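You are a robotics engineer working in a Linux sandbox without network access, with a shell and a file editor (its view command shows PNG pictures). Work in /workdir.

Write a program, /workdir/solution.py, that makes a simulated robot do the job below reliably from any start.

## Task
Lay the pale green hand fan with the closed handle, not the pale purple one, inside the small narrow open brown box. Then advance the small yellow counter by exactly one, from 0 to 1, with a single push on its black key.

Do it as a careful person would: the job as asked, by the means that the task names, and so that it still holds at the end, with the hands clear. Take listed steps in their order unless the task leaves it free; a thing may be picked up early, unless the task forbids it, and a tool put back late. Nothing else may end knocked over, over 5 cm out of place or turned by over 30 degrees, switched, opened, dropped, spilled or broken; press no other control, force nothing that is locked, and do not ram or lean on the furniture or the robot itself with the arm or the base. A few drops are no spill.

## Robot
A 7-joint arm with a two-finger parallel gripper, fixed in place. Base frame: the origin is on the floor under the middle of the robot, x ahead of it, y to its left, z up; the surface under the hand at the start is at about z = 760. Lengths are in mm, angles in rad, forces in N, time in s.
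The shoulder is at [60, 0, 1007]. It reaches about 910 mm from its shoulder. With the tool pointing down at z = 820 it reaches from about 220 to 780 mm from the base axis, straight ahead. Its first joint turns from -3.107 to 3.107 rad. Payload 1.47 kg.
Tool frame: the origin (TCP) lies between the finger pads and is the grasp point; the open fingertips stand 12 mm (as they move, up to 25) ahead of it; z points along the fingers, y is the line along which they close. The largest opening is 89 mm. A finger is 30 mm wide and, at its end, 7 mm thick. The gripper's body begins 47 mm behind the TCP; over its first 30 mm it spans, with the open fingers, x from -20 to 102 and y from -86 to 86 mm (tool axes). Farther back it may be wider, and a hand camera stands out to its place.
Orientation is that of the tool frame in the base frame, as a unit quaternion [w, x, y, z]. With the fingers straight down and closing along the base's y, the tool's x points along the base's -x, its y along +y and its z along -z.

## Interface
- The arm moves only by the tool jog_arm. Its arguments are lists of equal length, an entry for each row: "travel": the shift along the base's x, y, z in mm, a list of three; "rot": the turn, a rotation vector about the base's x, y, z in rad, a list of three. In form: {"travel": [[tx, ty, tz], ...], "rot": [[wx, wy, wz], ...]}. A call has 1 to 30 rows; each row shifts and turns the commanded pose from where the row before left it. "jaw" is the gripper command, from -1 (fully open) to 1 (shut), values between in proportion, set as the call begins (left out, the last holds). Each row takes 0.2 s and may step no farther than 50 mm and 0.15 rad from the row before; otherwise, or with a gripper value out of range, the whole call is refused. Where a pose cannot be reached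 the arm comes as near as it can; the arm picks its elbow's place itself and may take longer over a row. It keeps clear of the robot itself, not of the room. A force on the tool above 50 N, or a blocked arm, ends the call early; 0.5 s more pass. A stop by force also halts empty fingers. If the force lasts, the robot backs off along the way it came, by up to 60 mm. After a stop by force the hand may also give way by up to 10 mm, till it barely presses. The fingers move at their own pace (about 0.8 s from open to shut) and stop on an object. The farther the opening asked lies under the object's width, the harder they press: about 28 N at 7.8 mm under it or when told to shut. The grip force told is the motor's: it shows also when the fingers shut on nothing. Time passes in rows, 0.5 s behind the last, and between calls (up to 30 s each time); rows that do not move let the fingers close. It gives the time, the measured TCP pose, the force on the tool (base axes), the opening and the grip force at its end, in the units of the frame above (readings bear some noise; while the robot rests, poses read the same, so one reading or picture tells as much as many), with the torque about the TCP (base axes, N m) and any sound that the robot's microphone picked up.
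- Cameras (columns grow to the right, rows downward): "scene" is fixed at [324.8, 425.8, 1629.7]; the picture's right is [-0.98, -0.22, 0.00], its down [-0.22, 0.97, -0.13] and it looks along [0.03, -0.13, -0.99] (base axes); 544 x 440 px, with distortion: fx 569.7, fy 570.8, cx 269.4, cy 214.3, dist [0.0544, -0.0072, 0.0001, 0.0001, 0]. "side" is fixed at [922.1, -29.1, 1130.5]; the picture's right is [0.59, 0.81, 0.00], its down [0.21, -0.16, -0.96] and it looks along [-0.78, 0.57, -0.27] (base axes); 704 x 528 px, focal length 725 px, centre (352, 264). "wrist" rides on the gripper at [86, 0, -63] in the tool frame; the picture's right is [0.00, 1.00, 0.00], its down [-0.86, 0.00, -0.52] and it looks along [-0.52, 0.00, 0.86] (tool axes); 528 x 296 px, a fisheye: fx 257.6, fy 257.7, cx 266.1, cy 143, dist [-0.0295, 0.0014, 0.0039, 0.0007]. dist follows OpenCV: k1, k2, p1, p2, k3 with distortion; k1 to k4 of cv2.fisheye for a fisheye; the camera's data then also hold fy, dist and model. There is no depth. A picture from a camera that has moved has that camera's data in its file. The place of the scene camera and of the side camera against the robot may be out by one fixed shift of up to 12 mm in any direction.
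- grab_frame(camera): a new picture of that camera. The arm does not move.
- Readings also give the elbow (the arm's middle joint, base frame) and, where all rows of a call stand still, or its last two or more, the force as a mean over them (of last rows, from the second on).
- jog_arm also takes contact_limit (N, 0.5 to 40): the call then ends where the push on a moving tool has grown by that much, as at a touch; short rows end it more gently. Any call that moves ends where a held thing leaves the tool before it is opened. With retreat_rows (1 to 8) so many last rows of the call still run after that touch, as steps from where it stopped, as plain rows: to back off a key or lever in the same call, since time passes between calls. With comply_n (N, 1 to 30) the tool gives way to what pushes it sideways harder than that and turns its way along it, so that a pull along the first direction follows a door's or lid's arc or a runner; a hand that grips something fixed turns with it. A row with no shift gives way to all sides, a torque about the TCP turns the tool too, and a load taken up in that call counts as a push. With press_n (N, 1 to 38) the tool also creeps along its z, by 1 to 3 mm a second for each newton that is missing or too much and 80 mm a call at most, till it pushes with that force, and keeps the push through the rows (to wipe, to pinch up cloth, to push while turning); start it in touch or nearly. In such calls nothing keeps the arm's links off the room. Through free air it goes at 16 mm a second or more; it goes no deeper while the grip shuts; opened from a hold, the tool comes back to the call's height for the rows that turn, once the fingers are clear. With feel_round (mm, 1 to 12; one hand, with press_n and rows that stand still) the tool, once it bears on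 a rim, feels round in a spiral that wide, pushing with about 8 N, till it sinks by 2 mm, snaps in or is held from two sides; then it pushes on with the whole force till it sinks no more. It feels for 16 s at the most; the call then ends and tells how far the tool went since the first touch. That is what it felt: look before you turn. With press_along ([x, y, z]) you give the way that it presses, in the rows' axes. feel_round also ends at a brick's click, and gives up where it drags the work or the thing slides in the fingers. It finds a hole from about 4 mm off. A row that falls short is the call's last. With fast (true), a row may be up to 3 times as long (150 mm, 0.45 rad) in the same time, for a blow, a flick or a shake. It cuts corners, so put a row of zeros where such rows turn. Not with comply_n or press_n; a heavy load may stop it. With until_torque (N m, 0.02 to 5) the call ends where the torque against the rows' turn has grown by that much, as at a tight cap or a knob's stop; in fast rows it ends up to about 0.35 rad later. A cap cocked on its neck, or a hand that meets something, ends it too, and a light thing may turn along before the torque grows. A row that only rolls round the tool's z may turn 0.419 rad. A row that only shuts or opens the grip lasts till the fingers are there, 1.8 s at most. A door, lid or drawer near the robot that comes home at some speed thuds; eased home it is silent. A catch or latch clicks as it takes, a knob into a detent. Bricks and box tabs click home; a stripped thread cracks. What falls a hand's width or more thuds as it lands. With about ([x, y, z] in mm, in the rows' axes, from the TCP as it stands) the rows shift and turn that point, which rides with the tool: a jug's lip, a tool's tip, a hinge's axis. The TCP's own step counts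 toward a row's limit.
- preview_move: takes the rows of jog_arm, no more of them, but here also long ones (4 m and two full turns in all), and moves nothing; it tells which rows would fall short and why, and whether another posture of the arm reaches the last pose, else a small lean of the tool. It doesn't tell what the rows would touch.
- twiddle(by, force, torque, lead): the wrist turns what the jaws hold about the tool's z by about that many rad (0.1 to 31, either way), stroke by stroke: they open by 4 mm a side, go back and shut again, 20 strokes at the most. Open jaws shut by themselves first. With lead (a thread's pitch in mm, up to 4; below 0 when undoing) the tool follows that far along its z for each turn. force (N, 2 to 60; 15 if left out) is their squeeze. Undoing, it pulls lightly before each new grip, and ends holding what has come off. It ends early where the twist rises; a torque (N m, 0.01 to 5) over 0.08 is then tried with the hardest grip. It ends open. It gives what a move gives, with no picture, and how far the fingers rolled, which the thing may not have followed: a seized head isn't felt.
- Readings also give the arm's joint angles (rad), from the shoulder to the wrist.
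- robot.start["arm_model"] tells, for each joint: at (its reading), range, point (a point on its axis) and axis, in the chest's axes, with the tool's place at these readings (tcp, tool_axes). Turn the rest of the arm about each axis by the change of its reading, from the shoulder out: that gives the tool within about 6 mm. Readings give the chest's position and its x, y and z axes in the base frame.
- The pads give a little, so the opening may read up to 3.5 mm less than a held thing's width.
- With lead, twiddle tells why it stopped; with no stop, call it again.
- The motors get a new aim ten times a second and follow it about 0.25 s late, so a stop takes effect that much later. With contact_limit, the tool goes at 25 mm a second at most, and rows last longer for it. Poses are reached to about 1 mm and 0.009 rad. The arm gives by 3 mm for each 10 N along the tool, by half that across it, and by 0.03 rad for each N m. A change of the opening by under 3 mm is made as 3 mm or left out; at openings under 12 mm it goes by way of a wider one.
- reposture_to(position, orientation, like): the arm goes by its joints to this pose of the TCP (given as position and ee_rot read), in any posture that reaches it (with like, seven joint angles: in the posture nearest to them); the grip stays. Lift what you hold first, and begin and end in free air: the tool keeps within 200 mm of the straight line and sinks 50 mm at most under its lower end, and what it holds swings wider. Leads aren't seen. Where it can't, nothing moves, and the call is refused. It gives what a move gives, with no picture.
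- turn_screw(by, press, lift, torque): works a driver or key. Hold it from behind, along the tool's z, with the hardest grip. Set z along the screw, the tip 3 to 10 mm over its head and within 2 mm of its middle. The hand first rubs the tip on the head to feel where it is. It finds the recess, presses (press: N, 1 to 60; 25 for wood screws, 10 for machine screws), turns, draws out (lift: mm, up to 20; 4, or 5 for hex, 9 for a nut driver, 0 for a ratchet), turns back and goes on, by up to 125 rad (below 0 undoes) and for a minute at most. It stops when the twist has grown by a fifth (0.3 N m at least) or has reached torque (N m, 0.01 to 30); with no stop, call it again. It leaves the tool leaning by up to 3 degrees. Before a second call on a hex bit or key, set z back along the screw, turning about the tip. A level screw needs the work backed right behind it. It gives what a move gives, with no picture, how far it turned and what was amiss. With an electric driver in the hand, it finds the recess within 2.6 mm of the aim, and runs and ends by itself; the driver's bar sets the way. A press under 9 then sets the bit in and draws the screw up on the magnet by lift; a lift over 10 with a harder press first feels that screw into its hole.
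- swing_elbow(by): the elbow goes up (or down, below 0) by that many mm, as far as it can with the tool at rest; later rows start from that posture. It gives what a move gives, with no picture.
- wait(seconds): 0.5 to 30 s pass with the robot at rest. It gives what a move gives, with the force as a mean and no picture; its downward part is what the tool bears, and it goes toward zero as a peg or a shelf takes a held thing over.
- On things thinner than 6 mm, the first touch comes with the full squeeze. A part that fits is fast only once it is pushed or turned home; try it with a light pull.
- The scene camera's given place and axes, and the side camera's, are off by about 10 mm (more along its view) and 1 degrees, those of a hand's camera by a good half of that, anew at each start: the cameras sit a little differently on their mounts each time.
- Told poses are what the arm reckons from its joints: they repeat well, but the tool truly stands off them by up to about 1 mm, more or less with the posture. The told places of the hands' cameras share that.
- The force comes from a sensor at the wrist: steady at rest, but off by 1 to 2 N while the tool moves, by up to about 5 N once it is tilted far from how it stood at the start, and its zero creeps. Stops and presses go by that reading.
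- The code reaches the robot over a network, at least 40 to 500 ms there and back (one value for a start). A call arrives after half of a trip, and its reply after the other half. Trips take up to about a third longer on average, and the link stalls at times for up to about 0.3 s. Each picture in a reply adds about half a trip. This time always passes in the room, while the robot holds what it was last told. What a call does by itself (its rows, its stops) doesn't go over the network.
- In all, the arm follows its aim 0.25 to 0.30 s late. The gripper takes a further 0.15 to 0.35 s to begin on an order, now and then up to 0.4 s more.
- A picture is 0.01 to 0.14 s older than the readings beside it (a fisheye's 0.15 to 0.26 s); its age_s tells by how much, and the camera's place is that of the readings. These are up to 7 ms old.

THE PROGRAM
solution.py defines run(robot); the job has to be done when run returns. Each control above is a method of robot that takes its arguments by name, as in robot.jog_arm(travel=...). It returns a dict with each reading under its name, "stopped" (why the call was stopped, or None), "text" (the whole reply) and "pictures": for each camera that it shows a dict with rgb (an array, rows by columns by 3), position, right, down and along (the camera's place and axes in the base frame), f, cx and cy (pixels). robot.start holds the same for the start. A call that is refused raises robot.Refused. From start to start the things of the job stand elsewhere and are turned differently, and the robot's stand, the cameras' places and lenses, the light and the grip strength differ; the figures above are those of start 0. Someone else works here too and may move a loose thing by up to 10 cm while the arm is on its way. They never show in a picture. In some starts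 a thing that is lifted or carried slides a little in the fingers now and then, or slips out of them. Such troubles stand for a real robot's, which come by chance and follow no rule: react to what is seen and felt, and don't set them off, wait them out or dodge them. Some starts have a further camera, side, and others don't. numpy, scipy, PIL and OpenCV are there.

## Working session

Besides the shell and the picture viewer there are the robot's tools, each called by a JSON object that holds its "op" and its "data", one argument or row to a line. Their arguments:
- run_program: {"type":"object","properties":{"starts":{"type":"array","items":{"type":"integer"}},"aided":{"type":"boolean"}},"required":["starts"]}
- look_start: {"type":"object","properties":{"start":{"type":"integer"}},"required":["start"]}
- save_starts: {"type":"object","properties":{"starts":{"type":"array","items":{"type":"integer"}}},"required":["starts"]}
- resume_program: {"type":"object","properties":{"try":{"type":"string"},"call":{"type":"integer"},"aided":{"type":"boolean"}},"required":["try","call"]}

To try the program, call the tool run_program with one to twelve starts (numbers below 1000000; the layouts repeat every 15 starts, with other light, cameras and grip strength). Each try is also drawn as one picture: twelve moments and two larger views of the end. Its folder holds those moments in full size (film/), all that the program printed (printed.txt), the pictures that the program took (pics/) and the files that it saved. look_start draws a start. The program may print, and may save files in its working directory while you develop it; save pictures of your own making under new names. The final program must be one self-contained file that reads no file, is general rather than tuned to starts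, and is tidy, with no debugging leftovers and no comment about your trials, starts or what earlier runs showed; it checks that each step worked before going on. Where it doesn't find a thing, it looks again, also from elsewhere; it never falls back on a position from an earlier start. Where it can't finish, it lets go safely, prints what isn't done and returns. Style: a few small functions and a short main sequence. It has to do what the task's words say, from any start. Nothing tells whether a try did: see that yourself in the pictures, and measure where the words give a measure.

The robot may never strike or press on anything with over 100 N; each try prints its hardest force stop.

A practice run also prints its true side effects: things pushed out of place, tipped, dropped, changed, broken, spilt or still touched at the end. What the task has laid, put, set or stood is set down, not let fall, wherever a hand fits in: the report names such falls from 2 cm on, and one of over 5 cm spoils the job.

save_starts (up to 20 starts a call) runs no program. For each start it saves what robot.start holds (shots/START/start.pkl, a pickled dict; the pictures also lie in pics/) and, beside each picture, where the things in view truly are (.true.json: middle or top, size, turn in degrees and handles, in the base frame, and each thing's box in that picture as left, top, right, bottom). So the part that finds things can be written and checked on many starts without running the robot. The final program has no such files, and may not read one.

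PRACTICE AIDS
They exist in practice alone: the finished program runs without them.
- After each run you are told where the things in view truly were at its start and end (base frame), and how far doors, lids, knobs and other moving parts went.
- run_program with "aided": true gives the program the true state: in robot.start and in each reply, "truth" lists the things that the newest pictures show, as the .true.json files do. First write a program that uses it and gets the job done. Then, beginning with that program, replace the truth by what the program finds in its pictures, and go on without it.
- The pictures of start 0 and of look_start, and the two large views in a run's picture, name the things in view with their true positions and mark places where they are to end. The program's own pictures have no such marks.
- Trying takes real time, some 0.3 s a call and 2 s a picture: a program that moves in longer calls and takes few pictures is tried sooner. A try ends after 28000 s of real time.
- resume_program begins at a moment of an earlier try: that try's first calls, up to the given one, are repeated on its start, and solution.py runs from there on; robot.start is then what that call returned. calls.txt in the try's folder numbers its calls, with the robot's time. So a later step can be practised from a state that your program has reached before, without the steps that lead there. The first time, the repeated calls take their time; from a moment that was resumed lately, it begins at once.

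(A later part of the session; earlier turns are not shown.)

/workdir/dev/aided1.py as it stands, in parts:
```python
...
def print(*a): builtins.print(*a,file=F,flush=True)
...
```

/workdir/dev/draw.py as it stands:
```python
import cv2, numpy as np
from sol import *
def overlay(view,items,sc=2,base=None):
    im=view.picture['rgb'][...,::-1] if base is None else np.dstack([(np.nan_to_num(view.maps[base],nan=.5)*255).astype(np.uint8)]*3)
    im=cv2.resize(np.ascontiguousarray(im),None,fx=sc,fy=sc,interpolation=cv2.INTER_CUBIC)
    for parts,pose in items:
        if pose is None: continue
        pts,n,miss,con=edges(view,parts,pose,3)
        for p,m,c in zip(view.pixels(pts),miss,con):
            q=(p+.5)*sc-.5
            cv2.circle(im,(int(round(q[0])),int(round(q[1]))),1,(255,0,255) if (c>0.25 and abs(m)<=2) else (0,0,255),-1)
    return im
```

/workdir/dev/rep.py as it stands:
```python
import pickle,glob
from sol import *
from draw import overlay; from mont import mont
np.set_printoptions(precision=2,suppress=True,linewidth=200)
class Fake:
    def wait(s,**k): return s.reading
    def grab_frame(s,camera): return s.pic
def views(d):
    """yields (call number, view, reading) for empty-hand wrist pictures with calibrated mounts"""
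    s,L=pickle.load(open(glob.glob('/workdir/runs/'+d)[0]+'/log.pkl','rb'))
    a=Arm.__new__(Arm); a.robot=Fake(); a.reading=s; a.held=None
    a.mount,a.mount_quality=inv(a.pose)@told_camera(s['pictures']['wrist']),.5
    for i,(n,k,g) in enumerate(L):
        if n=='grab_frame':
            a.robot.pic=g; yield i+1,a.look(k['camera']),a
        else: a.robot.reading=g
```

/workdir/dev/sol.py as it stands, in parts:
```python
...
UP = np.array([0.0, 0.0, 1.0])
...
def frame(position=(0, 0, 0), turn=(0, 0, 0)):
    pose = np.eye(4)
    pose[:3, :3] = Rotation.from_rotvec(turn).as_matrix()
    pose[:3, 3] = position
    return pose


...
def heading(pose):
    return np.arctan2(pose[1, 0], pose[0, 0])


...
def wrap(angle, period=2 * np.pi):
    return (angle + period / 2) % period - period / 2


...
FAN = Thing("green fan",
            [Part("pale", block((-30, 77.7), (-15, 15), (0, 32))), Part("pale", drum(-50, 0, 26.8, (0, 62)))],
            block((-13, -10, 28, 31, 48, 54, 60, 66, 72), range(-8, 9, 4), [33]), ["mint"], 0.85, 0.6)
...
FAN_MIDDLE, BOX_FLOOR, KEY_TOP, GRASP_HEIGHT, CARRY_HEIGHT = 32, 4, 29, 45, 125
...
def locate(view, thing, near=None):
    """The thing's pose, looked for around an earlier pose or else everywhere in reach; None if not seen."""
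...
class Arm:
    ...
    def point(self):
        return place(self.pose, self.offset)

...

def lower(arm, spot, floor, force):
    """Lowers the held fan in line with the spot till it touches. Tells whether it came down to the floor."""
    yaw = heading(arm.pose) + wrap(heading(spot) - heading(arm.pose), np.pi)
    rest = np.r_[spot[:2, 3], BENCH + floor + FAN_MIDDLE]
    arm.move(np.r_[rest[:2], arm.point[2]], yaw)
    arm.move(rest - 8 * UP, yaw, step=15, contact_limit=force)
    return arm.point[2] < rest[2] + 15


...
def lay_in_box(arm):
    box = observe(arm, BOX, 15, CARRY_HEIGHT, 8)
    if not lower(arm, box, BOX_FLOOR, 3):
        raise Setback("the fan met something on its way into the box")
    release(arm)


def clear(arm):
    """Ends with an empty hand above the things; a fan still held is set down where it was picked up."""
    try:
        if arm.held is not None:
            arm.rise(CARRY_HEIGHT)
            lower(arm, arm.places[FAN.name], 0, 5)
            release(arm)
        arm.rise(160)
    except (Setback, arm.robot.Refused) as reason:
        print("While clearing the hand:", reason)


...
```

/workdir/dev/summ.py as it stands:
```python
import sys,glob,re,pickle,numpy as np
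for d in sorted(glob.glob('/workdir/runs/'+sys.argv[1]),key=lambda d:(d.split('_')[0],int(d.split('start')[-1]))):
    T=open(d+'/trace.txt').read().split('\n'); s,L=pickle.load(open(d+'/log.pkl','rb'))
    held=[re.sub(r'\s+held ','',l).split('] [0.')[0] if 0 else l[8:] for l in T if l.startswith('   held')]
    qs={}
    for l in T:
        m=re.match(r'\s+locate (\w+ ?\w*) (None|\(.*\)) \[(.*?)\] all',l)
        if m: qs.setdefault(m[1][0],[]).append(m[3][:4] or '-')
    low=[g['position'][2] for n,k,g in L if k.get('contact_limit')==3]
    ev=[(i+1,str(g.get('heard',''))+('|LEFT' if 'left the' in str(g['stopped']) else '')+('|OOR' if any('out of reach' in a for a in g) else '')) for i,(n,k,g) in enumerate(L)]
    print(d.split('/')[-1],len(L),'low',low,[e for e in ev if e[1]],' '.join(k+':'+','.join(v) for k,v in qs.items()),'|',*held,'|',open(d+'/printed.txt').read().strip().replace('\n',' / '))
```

{"op": "run_program", "data": {
  "starts": [2,5,8,11],
  "aided": true
}}

```text
start 2: the program ran to its end; ended at 145 s after 91 calls; force stops 0; side effects: none; picture: runs/017_start2/film.png
truly, at the start (base frame, mm): finished fan middle [566.0, 354.0, 792.0], turned 45.0 degrees; fan box top [695.0, 7.0, 761.0], turned -44.0 degrees; count key middle [461.0, 512.0, 785.0], slid to -0.0 (shut 0.0, open 2.0); fan impeller middle [530.0, 318.0, 783.0], turned to 0.0 degrees (shut 0.0, open 360.0); handle cover middle [586.0, 374.0, 790.0], turned 45.0 degrees; green fan power button middle [593.0, 382.0, 794.0], slid to -0.0 (shut 0.0, open 1.0); zero key middle [490.0, 483.0, 785.0], slid to -0.0 (shut 0.0, open 2.0); tally counter middle [481.0, 509.0, 771.0], turned -45.0 degrees; air tester switch middle [570.0, 570.0, 811.0],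 turned to 0.0 degrees (shut 0.0, open 90.0)
truly, at the end (base frame, mm): finished fan middle [695.0, 6.0, 796.0], turned 46.0 degrees; fan box top [695.0, 6.0, 761.0], turned -44.0 degrees; count key middle [461.0, 512.0, 785.0], slid to -0.0 (shut 0.0, open 2.0); zero key middle [490.0, 483.0, 785.0], slid to -0.0 (shut 0.0, open 2.0); tally counter middle [481.0, 509.0, 771.0], turned -45.0 degrees; air tester switch middle [570.0, 570.0, 811.0], turned to 0.0 degrees (shut 0.0, open 90.0); vane wheel middle [763.0, 524.0, 985.0], turned to 0.0 degrees (shut 0.0, open 360.0); bare fan housing middle [220.0, 715.0, 792.0], turned 147.0 degrees; cooler plug middle [200.0, 731.0, 797.0], turned to -0.0 degrees (shut 0.0, open 170.0); battery plug middle [205.0, 738.0, 794.0], turned to -0.0 degrees (shut 0.0, open 170.0); wired board middle [144.0, 683.0, 783.0], turned -57.0 degrees; wired fan middle [129.0, 706.0, 792.0], turned -57.0 degrees
truly, parts that move: count key slides from 0 (shut) to 2 (open) mm: -0 at the start, -0 to -0 on the way, -0 at the end; fan impeller turns from 0 (shut) to 360 (open) degrees: 0 at the start, -1.9 to 0 on the way, -1.8 at the end; green fan power button slides from 0 (shut) to 1 (open) mm: -0 at the start, -0 to -0 on the way, -0 at the end; zero key slides from 0 (shut) to 2 (open) mm: -0 at the start, -0 to -0 on the way, -0 at the end; air tester switch turns from 0 (shut) to 90 (open) degrees: 0 at the start, 0 to 0 on the way, 0 at the end; vane wheel turns from 0 (shut) to 360 (open) degrees: 0 at the start, 0 to 0 on the way, 0 at the end; bench scale tare button slides from 0 (shut) to 2 (open) mm: -0 at the start, -0 to -0 on the way, -0 at the end; purple fan power button slides from 0 (shut) to 1 (open) mm: -0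 at the start, -0 to -0 on the way, -0 at the end
Trying again: the fingers met something above the fan
Trying again: the fan met something on its way into the box

start 5: the program ran to its end; ended at 162 s after 91 calls; force stops 0; side effects: none; picture: runs/017_start5/film.png
truly, at the start (base frame, mm): finished fan middle [566.0, 354.0, 792.0], turned 45.0 degrees; fan box top [728.0, -38.0, 761.0], turned 34.0 degrees; count key middle [461.0, 512.0, 785.0], slid to -0.0 (shut 0.0, open 2.0); fan impeller middle [530.0, 318.0, 783.0], turned to 0.0 degrees (shut 0.0, open 360.0)
truly, at the end (base frame, mm): finished fan middle [728.0, -38.0, 796.0], turned -56.0 degrees; fan box top [729.0, -38.0, 761.0], turned 34.0 degrees; count key middle [461.0, 512.0, 785.0], slid to -0.0 (shut 0.0, open 2.0); zero key middle [490.0, 483.0, 785.0], slid to -0.0 (shut 0.0, open 2.0); tally counter middle [481.0, 509.0, 771.0], turned -45.0 degrees; air tester switch middle [570.0, 570.0, 811.0], turned to 0.0 degrees (shut 0.0, open 90.0); vane wheel middle [763.0, 524.0, 985.0], turned to 0.0 degrees (shut 0.0, open 360.0); bare fan housing middle [220.0, 715.0, 792.0], turned 147.0 degrees; cooler plug middle [200.0, 731.0, 797.0], turned to -0.0 degrees (shut 0.0, open 170.0); battery plug middle [205.0, 738.0, 794.0], turned to -0.0 degrees (shut 0.0, open 170.0); wired board middle [144.0, 683.0, 783.0], turned -57.0 degrees; wired fan middle [129.0, 706.0, 792.0], turned -57.0 degrees
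truly, parts that move: count key slides from 0 (shut) to 2 (open) mm: -0 at the start, -0 to -0 on the way, -0 at the end; fan impeller turns from 0 (shut) to 360 (open) degrees: 0 at the start, 0 to 13.1 on the way, 3.6 at the end; green fan power button slides from 0 (shut) to 1 (open) mm: -0 at the start, -0 to -0 on the way, -0 at the end; purple fan power button slides from 0 (shut) to 1 (open) mm: -0 at the start, -0 to -0 on the way, -0 at the end; bench scale tare button slides from 0 (shut) to 2 (open) mm: -0 at the start, -0 to -0 on the way, -0 at the end; zero key slides from 0 (shut) to 2 (open) mm: -0 at the start, -0 to -0 on the way, -0 at the end; air tester switch turns from 0 (shut) to 90 (open) degrees: 0 at the start, 0 to 0 on the way, 0 at the end; vane wheel turns from 0 (shut) to 360 (open) degrees: 0 at the start, 0 to 0 on the way, 0 at the end
Trying again: the fingers met something above the fan
Trying again: the fan met something on its way into the box

start 8: the program ran to its end; ended at 152 s after 91 calls; force stops 0; side effects: none; picture: runs/017_start8/film.png
truly, at the start (base frame, mm): finished fan middle [495.0, 354.0, 792.0], turned 45.0 degrees; fan box top [718.0, 32.0, 761.0], turned -77.0 degrees; count key middle [390.0, 512.0, 785.0], slid to -0.0 (shut 0.0, open 2.0); fan box middle [718.0, 32.0, 795.0], turned -77.0 degrees; handle cover middle [515.0, 374.0, 790.0], turned 45.0 degrees; green fan power button middle [523.0, 382.0, 794.0], slid to -0.0 (shut 0.0, open 1.0)
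truly, at the end (base frame, mm): finished fan middle [717.0, 31.0, 796.0], turned 13.0 degrees; fan box top [718.0, 32.0, 761.0], turned -78.0 degrees; count key middle [390.0, 512.0, 785.0], slid to -0.0 (shut 0.0, open 2.0); zero key middle [419.0, 483.0, 785.0], slid to -0.0 (shut 0.0, open 2.0); tally counter middle [410.0, 509.0, 771.0], turned -45.0 degrees; air tester switch middle [499.0, 570.0, 811.0], turned to 0.0 degrees (shut 0.0, open 90.0); vane wheel middle [693.0, 524.0, 985.0], turned to 0.0 degrees (shut 0.0, open 360.0); bare fan housing middle [150.0, 715.0, 792.0], turned 147.0 degrees; motor plug middle [121.0, 714.0, 792.0], turned to -0.0 degrees (shut 0.0, open 170.0); cooler plug middle [130.0, 731.0, 797.0], turned to -0.0 degrees (shut 0.0, open 170.0); battery plug middle [135.0, 738.0, 794.0], turned to -0.0 degrees (shut 0.0, open 170.0); wired board middle [74.0, 683.0, 783.0], turned -57.0 degrees; wired fan middle [59.0, 706.0, 792.0], turned -57.0 degrees
truly, parts that move: count key slides from 0 (shut) to 2 (open) mm: -0 at the start, -0 to -0 on the way, -0 at the end; green fan power button slides from 0 (shut) to 1 (open) mm: -0 at the start, -0 to -0 on the way, -0 at the end; purple fan power button slides from 0 (shut) to 1 (open) mm: -0 at the start, -0 to -0 on the way, -0 at the end; bench scale tare button slides from 0 (shut) to 2 (open) mm: -0 at the start, -0 to -0 on the way, -0 at the end; zero key slides from 0 (shut) to 2 (open) mm: -0 at the start, -0 to -0 on the way, -0 at the end; air tester switch turns from 0 (shut) to 90 (open) degrees: 0 at the start, 0 to 0 on the way, 0 at the end; vane wheel turns from 0 (shut) to 360 (open) degrees: 0 at the start, 0 to 0 on the way, 0 at the end; motor plug turns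 from 0 (shut) to 170 (open) degrees: -0 at the start, -0 to -0 on the way, -0 at the end
Trying again: the fingers met something above the fan
Trying again: the fan met something on its way into the box

start 11: the program ran to its end; ended at 154 s after 95 calls; force stops 0; side effects: none; picture: runs/017_start11/film.png
truly, at the start (base frame, mm): finished fan middle [566.0, 354.0, 792.0], turned 45.0 degrees; fan box top [737.0, 218.0, 761.0], turned -155.0 degrees; count key middle [461.0, 512.0, 785.0], slid to -0.0 (shut 0.0, open 2.0); zero key middle [490.0, 483.0, 785.0], slid to -0.0 (shut 0.0, open 2.0); tally counter middle [481.0, 509.0, 771.0], turned -45.0 degrees; fan impeller middle [530.0, 318.0, 783.0], turned to 0.0 degrees (shut 0.0, open 360.0); air tester switch middle [570.0, 570.0, 811.0], turned to 0.0 degrees (shut 0.0, open 90.0); handle cover middle [586.0, 374.0, 790.0], turned 45.0 degrees; green fan power button middle [593.0, 382.0, 794.0], slid to -0.0 (shut 0.0, open 1.0); motor plug middle [192.0, 714.0, 792.0], turned to -0.0 degrees (shut 0.0, open 170.0); bare fan housing middle [220.0, 715.0, 792.0], turned 147.0 degrees; wired board middle [144.0, 683.0, 783.0], turned -57.0 degrees; cooler plug middle [200.0, 731.0, 797.0], turned to -0.0 degrees (shut 0.0, open 170.0); battery plug middle [205.0, 738.0, 794.0], turned to -0.0 degrees (shut 0.0, open 170.0); wired fan middle [129.0, 706.0, 792.0], turned -57.0 degrees; wired board middle [20.0, 622.0, 783.0], turned -131.0 degrees
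truly, at the end (base frame, mm): finished fan middle [737.0, 220.0, 796.0], turned -65.0 degrees; fan box top [737.0, 218.0, 761.0], turned -155.0 degrees; count key middle [461.0, 512.0, 785.0], slid to -0.0 (shut 0.0, open 2.0); zero key middle [490.0, 483.0, 785.0], slid to -0.0 (shut 0.0, open 2.0); tally counter middle [481.0, 509.0, 771.0], turned -45.0 degrees; air tester switch middle [570.0, 570.0, 811.0], turned to 0.0 degrees (shut 0.0, open 90.0); vane wheel middle [763.0, 524.0, 985.0], turned to 0.0 degrees (shut 0.0, open 360.0); bare fan housing middle [220.0, 715.0, 792.0], turned 147.0 degrees; cooler plug middle [200.0, 731.0, 797.0], turned to -0.0 degrees (shut 0.0, open 170.0); battery plug middle [205.0, 738.0, 794.0], turned to -0.0 degrees (shut 0.0, open 170.0); fan impeller middle [715.0, 266.0, 787.0], turned to 6.5 degrees (shut 0.0, open 360.0); wired board middle [144.0, 683.0, 783.0], turned -57.0 degrees; wired fan middle [129.0, 706.0, 792.0], turned -57.0 degrees; fan box middle [737.0, 218.0, 795.0], turned -155.0 degrees; handle cover middle [749.0, 194.0, 793.0], turned -65.0 degrees
truly, parts that move: count key slides from 0 (shut) to 2 (open) mm: -0 at the start, -0 to -0 on the way, -0 at the end; zero key slides from 0 (shut) to 2 (open) mm: -0 at the start, -0 to -0 on the way, -0 at the end; fan impeller turns from 0 (shut) to 360 (open) degrees: 0 at the start, 0 to 13.3 on the way, 6.5 at the end; air tester switch turns from 0 (shut) to 90 (open) degrees: 0 at the start, 0 to 0 on the way, 0 at the end; green fan power button slides from 0 (shut) to 1 (open) mm: -0 at the start, -0 to -0 on the way, -0 at the end; motor plug turns from 0 (shut) to 170 (open) degrees: -0 at the start, -0 to -0 on the way, -0 at the end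; cooler plug turns from 0 (shut) to 170 (open) degrees: -0 at the start, -0 to -0 on the way, -0 at the end; battery plug turns from 0 (shut) to 170 (open) degrees: -0 at the start, -0 to -0 on the way, -0 at the end
Trying again: the fingers met something above the fan
Trying again: the fan met something on its way into the box
```

```bash
cd /workdir/dev; python summ.py '017_*' | cut -c1-130; python - <<'E'
import glob,re,numpy as np
for d in sorted(glob.glob('/workdir/runs/01[1237]_*')):
    tr=open(d+'/trace.txt').read(); K={'fan':[],'box':[],'counter':[]}
    for m in re.finditer(r'locate (green fan|open box|counter) (None|\((\[.*?\]))',tr):
        K[m[1].split()[-1]].append(np.array(eval(m[3]))[:2] if m[3] else np.array([np.nan]*2))
    D=np.array([v[1]-v[0] if len(v)>1 else [np.nan]*2 for v in K.values()])
    r=np.linalg.norm(D-np.nanmedian(D,0),axis=1)
    print(d[-12:],r.round(0),'fan look 1->2',np.linalg.norm(K['fan'][2]-K['fan'][1]).round(0) if len(K['fan'])>2 else '', 'box spread',np.nanmax(np.linalg.norm(np.array(K['box'][1:])-K['box'][1],axis=1)).round(0) if len(K['box'])>1 else '')
E
```

```text
017_start2 91 low [875.2, 808.9] [(90, 'click')] g:0.75,1.0,1.0,1.0,0.99,1.0,1.0,0.96 o:1.0,1.0,1.0,1.0,1.0,1.0,1.0 c:1.0,0.94,0.9
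017_start5 91 low [875.2, 811.6] [(90, 'click')] g:0.81,1.0,1.0,1.0,1.0,0.67,0.64,0.9 o:1.0,1.0,1.0,1.0,1.0,1.0,1.0 c:1.0,0.94,0.9
017_start8 91 low [875.2, 809.1] [(90, 'click')] g:0.86,1.0,0.99,1.0,0.99,1.0,0.99,0.89 o:1.0,1.0,1.0,1.0,1.0,1.0,1.0 c:1.0,0.97,0
017_start11 95 low [875.0, 810.1] [(94, 'click')] g:0.95,1.0,1.0,1.0,1.0,0.67,0.63,0.94 o:-,-,0.98,1.0,1.0,1.0,1.0,1.0,1.0 c:0.97,
s/011_start0 [2. 0. 2.] fan look 1->2 2.0 box spread 1.0
/011_start14 [nan  9.  9.] fan look 1->2 nan box spread 1.0
/011_start15 [0. 2. 4.] fan look 1->2 2.0 box spread 1.0
012_start100 [nan  4.  4.] fan look 1->2 nan box spread 1.0
012_start101 [nan  0. nan] fan look 1->2 nan box spread 1.0
012_start102 [nan  0. nan] fan look 1->2 nan box spread 1.0
012_start103 [nan  0. nan] fan look 1->2 nan box spread 1.0
012_start104 [nan  0. nan] fan look 1->2 nan box spread 1.0
012_start105 [0. 0. 1.] fan look 1->2 1.0 box spread 1.0
012_start106 [nan  3.  3.] fan look 1->2 nan box spread 0.0
012_start107 [nan  6.  6.] fan look 1->2 nan box spread 0.0
012_start108 [0. 1. 4.] fan look 1->2 2.0 box spread 1.0
012_start109 [nan  3.  3.] fan look 1->2 nan box spread 1.0
012_start110 [nan  6.  6.] fan look 1->2 nan box spread 1.0
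012_start111 [nan  3.  3.] fan look 1->2 nan box spread 1.0
013_start102 [1. 0. 0.] fan look 1->2 1.0 box spread 1.0
013_start104 [0. 5. 4.] fan look 1->2 1.0 box spread 2.0
013_start105 [0. 1. 0.] fan look 1->2 1.0 box spread 1.0
013_start112 [1. 1. 4.] fan look 1->2 2.0 box spread 1.0
013_start113 [2. 7. 3.] fan look 1->2 1.0 box spread 0.0
013_start114 [0. 7. 7.] fan look 1->2 2.0 box spread 1.0
013_start115 [0. 6. 3.] fan look 1->2 1.0 box spread 0.0
013_start116 [0. 1. 3.] fan look 1->2 1.0 box spread 0.0
013_start117 [0. 8. 2.] fan look 1->2 1.0 box spread 1.0
013_start118 [3. 1. 1.] fan look 1->2 1.0 box spread 1.0
/017_start11 [ 1. nan  1.] fan look 1->2 1.0 box spread nan
s/017_start2 [1. 6. 4.] fan look 1->2 1.0 box spread 1.0
s/017_start5 [2. 2. 8.] fan look 1->2 1.0 box spread 1.0
s/017_start8 [ 0. 11.  6.] fan look 1->2 1.0 box spread 1.0<stdin>:8: RuntimeWarning: All-NaN slice encountered
```

```bash
cd /workdir/dev; grep -n -B1 "locate green" ../runs/017_start5/trace.txt | cut -c1-170 | grep locate; grep "pic wrist" ../runs/017_start5/trace.txt | cut -c1-80; cat > t14.py <<'E'
from rep import *
ims=[]
for d in('017_start5','017_start11'):
    V=[(i,v,a.point.copy()) for i,v,a in views(d) if v.picture.get('model')=='fisheye']
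    for i,v,p in V:
        if abs(p[2]-855)<4 and p[1]<420: last=(i,v,p)
    i,v,p=last
    P=locate(v,FAN,frame(p,0*UP)); print(d,i,P[:3,3],np.degrees(heading(P)))
    ims.append(np.hstack([overlay(v,[(FAN.parts,P)],sc=1.4),overlay(v,[(FAN.parts,P)],sc=1.4,base='pale')]))
cv2.imwrite('/tmp/a.png',np.vstack(ims))
E
sed -i 's/fx=sc,fy=sc/fx=float(sc),fy=float(sc)/' draw.py; python t14.py
```

```text
2:   locate green fan ([565.0, 364.8, 761.0], 44.5) [0.81] all [0.81, 0.64, 0.6, 0.55, 0.54] 2.7
14:   locate green fan ([566.5, 355.4, 760.5], 45.1) [1.0] all [1.0, 1.0, 1.0, 0.48, 0.47] 0.7
18:   locate green fan ([566.4, 354.4, 760.3], 45.1) [1.0] all [1.0, 1.0, 1.0, 0.72, 0.62] 0.6
32:   locate green fan ([566.3, 355.1, 760.6], 45.2) [1.0] all [1.0, 1.0, 1.0, 0.62, 0.49] 0.5
36:   locate green fan ([566.2, 354.8, 760.1], 45.2) [1.0] all [1.0, 1.0, 1.0, 0.72, 0.58] 0.5
62:   locate green fan ([567.4, 355.8, 762.0], -134.8) [0.67] all [0.67, 0.67, 0.43, 0.37, 0.36] 0.5
66:   locate green fan ([567.0, 355.3, 759.9], -134.7) [0.64] all [0.67, 0.64, 0.64, 0.64, 0.34] 0.6
88:   locate green fan ([727.9, -35.1, 761.5], -55.4) [0.9] all [0.9, 0.9, 0.76, 0.52, 0.48] 0.7
5 pic wrist [('fan', [566.0, 354.0, 792.0], 45.0, 0), ('box', [728.0, -38.0, 761
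8 pic wrist [('fan', [566.0, 354.0, 792.0], 45.0, 0), ('box', [728.0, -38.0, 761
11 pic wrist [('fan', [566.0, 354.0, 792.0], 45.0, 0), ('box', [728.0, -38.0, 76
19 pic wrist [('fan', [566.0, 354.0, 792.0], 45.0, 0), ('box', [728.0, -38.0, 76
22 pic wrist [('fan', [566.0, 354.0, 792.0], 45.0, 0), ('box', [728.0, -38.0, 76
25 pic wrist [('fan', [566.0, 354.0, 792.0], 45.0, 0), ('box', [728.0, -38.0, 76
33 pic wrist [('fan', [738.0, -48.0, 886.0], -56.0, 1), ('box', [728.0, -38.0, 7
44 pic wrist [('fan', [566.0, 354.0, 792.0], -135.0, 0), ('box', [728.0, -38.0, 
47 pic wrist [('fan', [566.0, 354.0, 792.0], -135.0, 0), ('box', [728.0, -38.0, 
50 pic wrist [('fan', [566.0, 354.0, 792.0], -135.0, 0), ('box', [728.0, -38.0, 
58 pic wrist [('fan', [739.0, -51.0, 884.0], -56.0, 1), ('box', [728.0, -38.0, 7
66 pic wrist [('fan', [728.0, -38.0, 796.0], -56.0, 0), ('box', [729.0, -38.0, 7
69 pic wrist [('fan', [728.0, -38.0, 796.0], -56.0, 0), ('box', [729.0, -38.0, 7
73 pic wrist [('fan', [728.0, -38.0, 796.0], -56.0, 0), ('box', [729.0, -38.0, 7
76 pic wrist [('fan', [728.0, -38.0, 796.0], -56.0, 0), ('box', [729.0, -38.0, 7
84 pic wrist [('fan', [728.0, -38.0, 796.0], -56.0, 0), ('box', [729.0, -38.0, 7
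87 pic wrist [('fan', [728.0, -38.0, 796.0], -56.0, 0), ('box', [729.0, -38.0, 7
017_start5 50 [567.01 355.32 759.87] -134.68071157913738
017_start11 54 [565.86 353.92 758.74] -135.12855830249907
```

View /tmp/a.png

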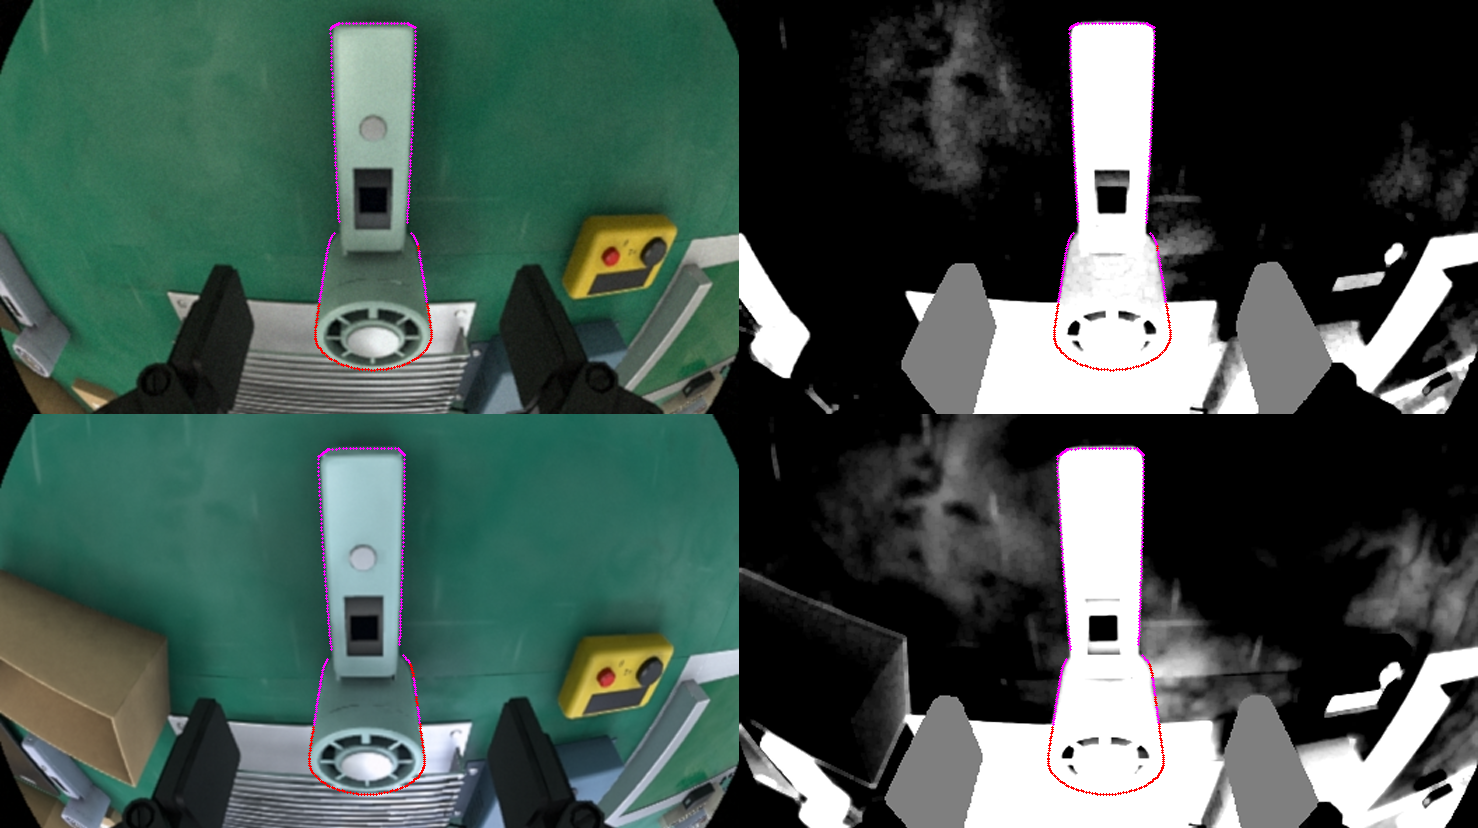

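```bash
cd /workdir/dev; python - <<'E'
s=open('sol.py').read()
def rep(a,b):
    global s
    assert s.count(a)==1,a
    s=s.replace(a,b)
rep('''def lower(arm, spot, floor, force):
    """Lowers the held fan in line with the spot till it touches. Tells whether it came down to the floor."""
    yaw = heading(arm.pose) + wrap(heading(spot) - heading(arm.pose), np.pi)
''','''def lower(arm, spot, yaw, floor, force):
    """Lowers the held fan on the spot till it touches. Tells whether it came down to the floor."""
''')
rep('''    if not lower(arm, box, BOX_FLOOR, 3):
''','''    yaw = heading(arm.pose) + wrap(heading(box) - heading(arm.pose), np.pi)
    if not lower(arm, box, yaw, BOX_FLOOR, 3):
''')
rep('''            lower(arm, arm.places[FAN.name], 0, 5)
''','''            lower(arm, arm.places[FAN.name], heading(arm.places[FAN.name]), 0, 5)
''')
open('sol.py','w').write(s)
E
cat sol.py harness.py > ../solution.py; python -c "import ast;ast.parse(open('/workdir/solution.py').read())"
```

```text
(no output)
```

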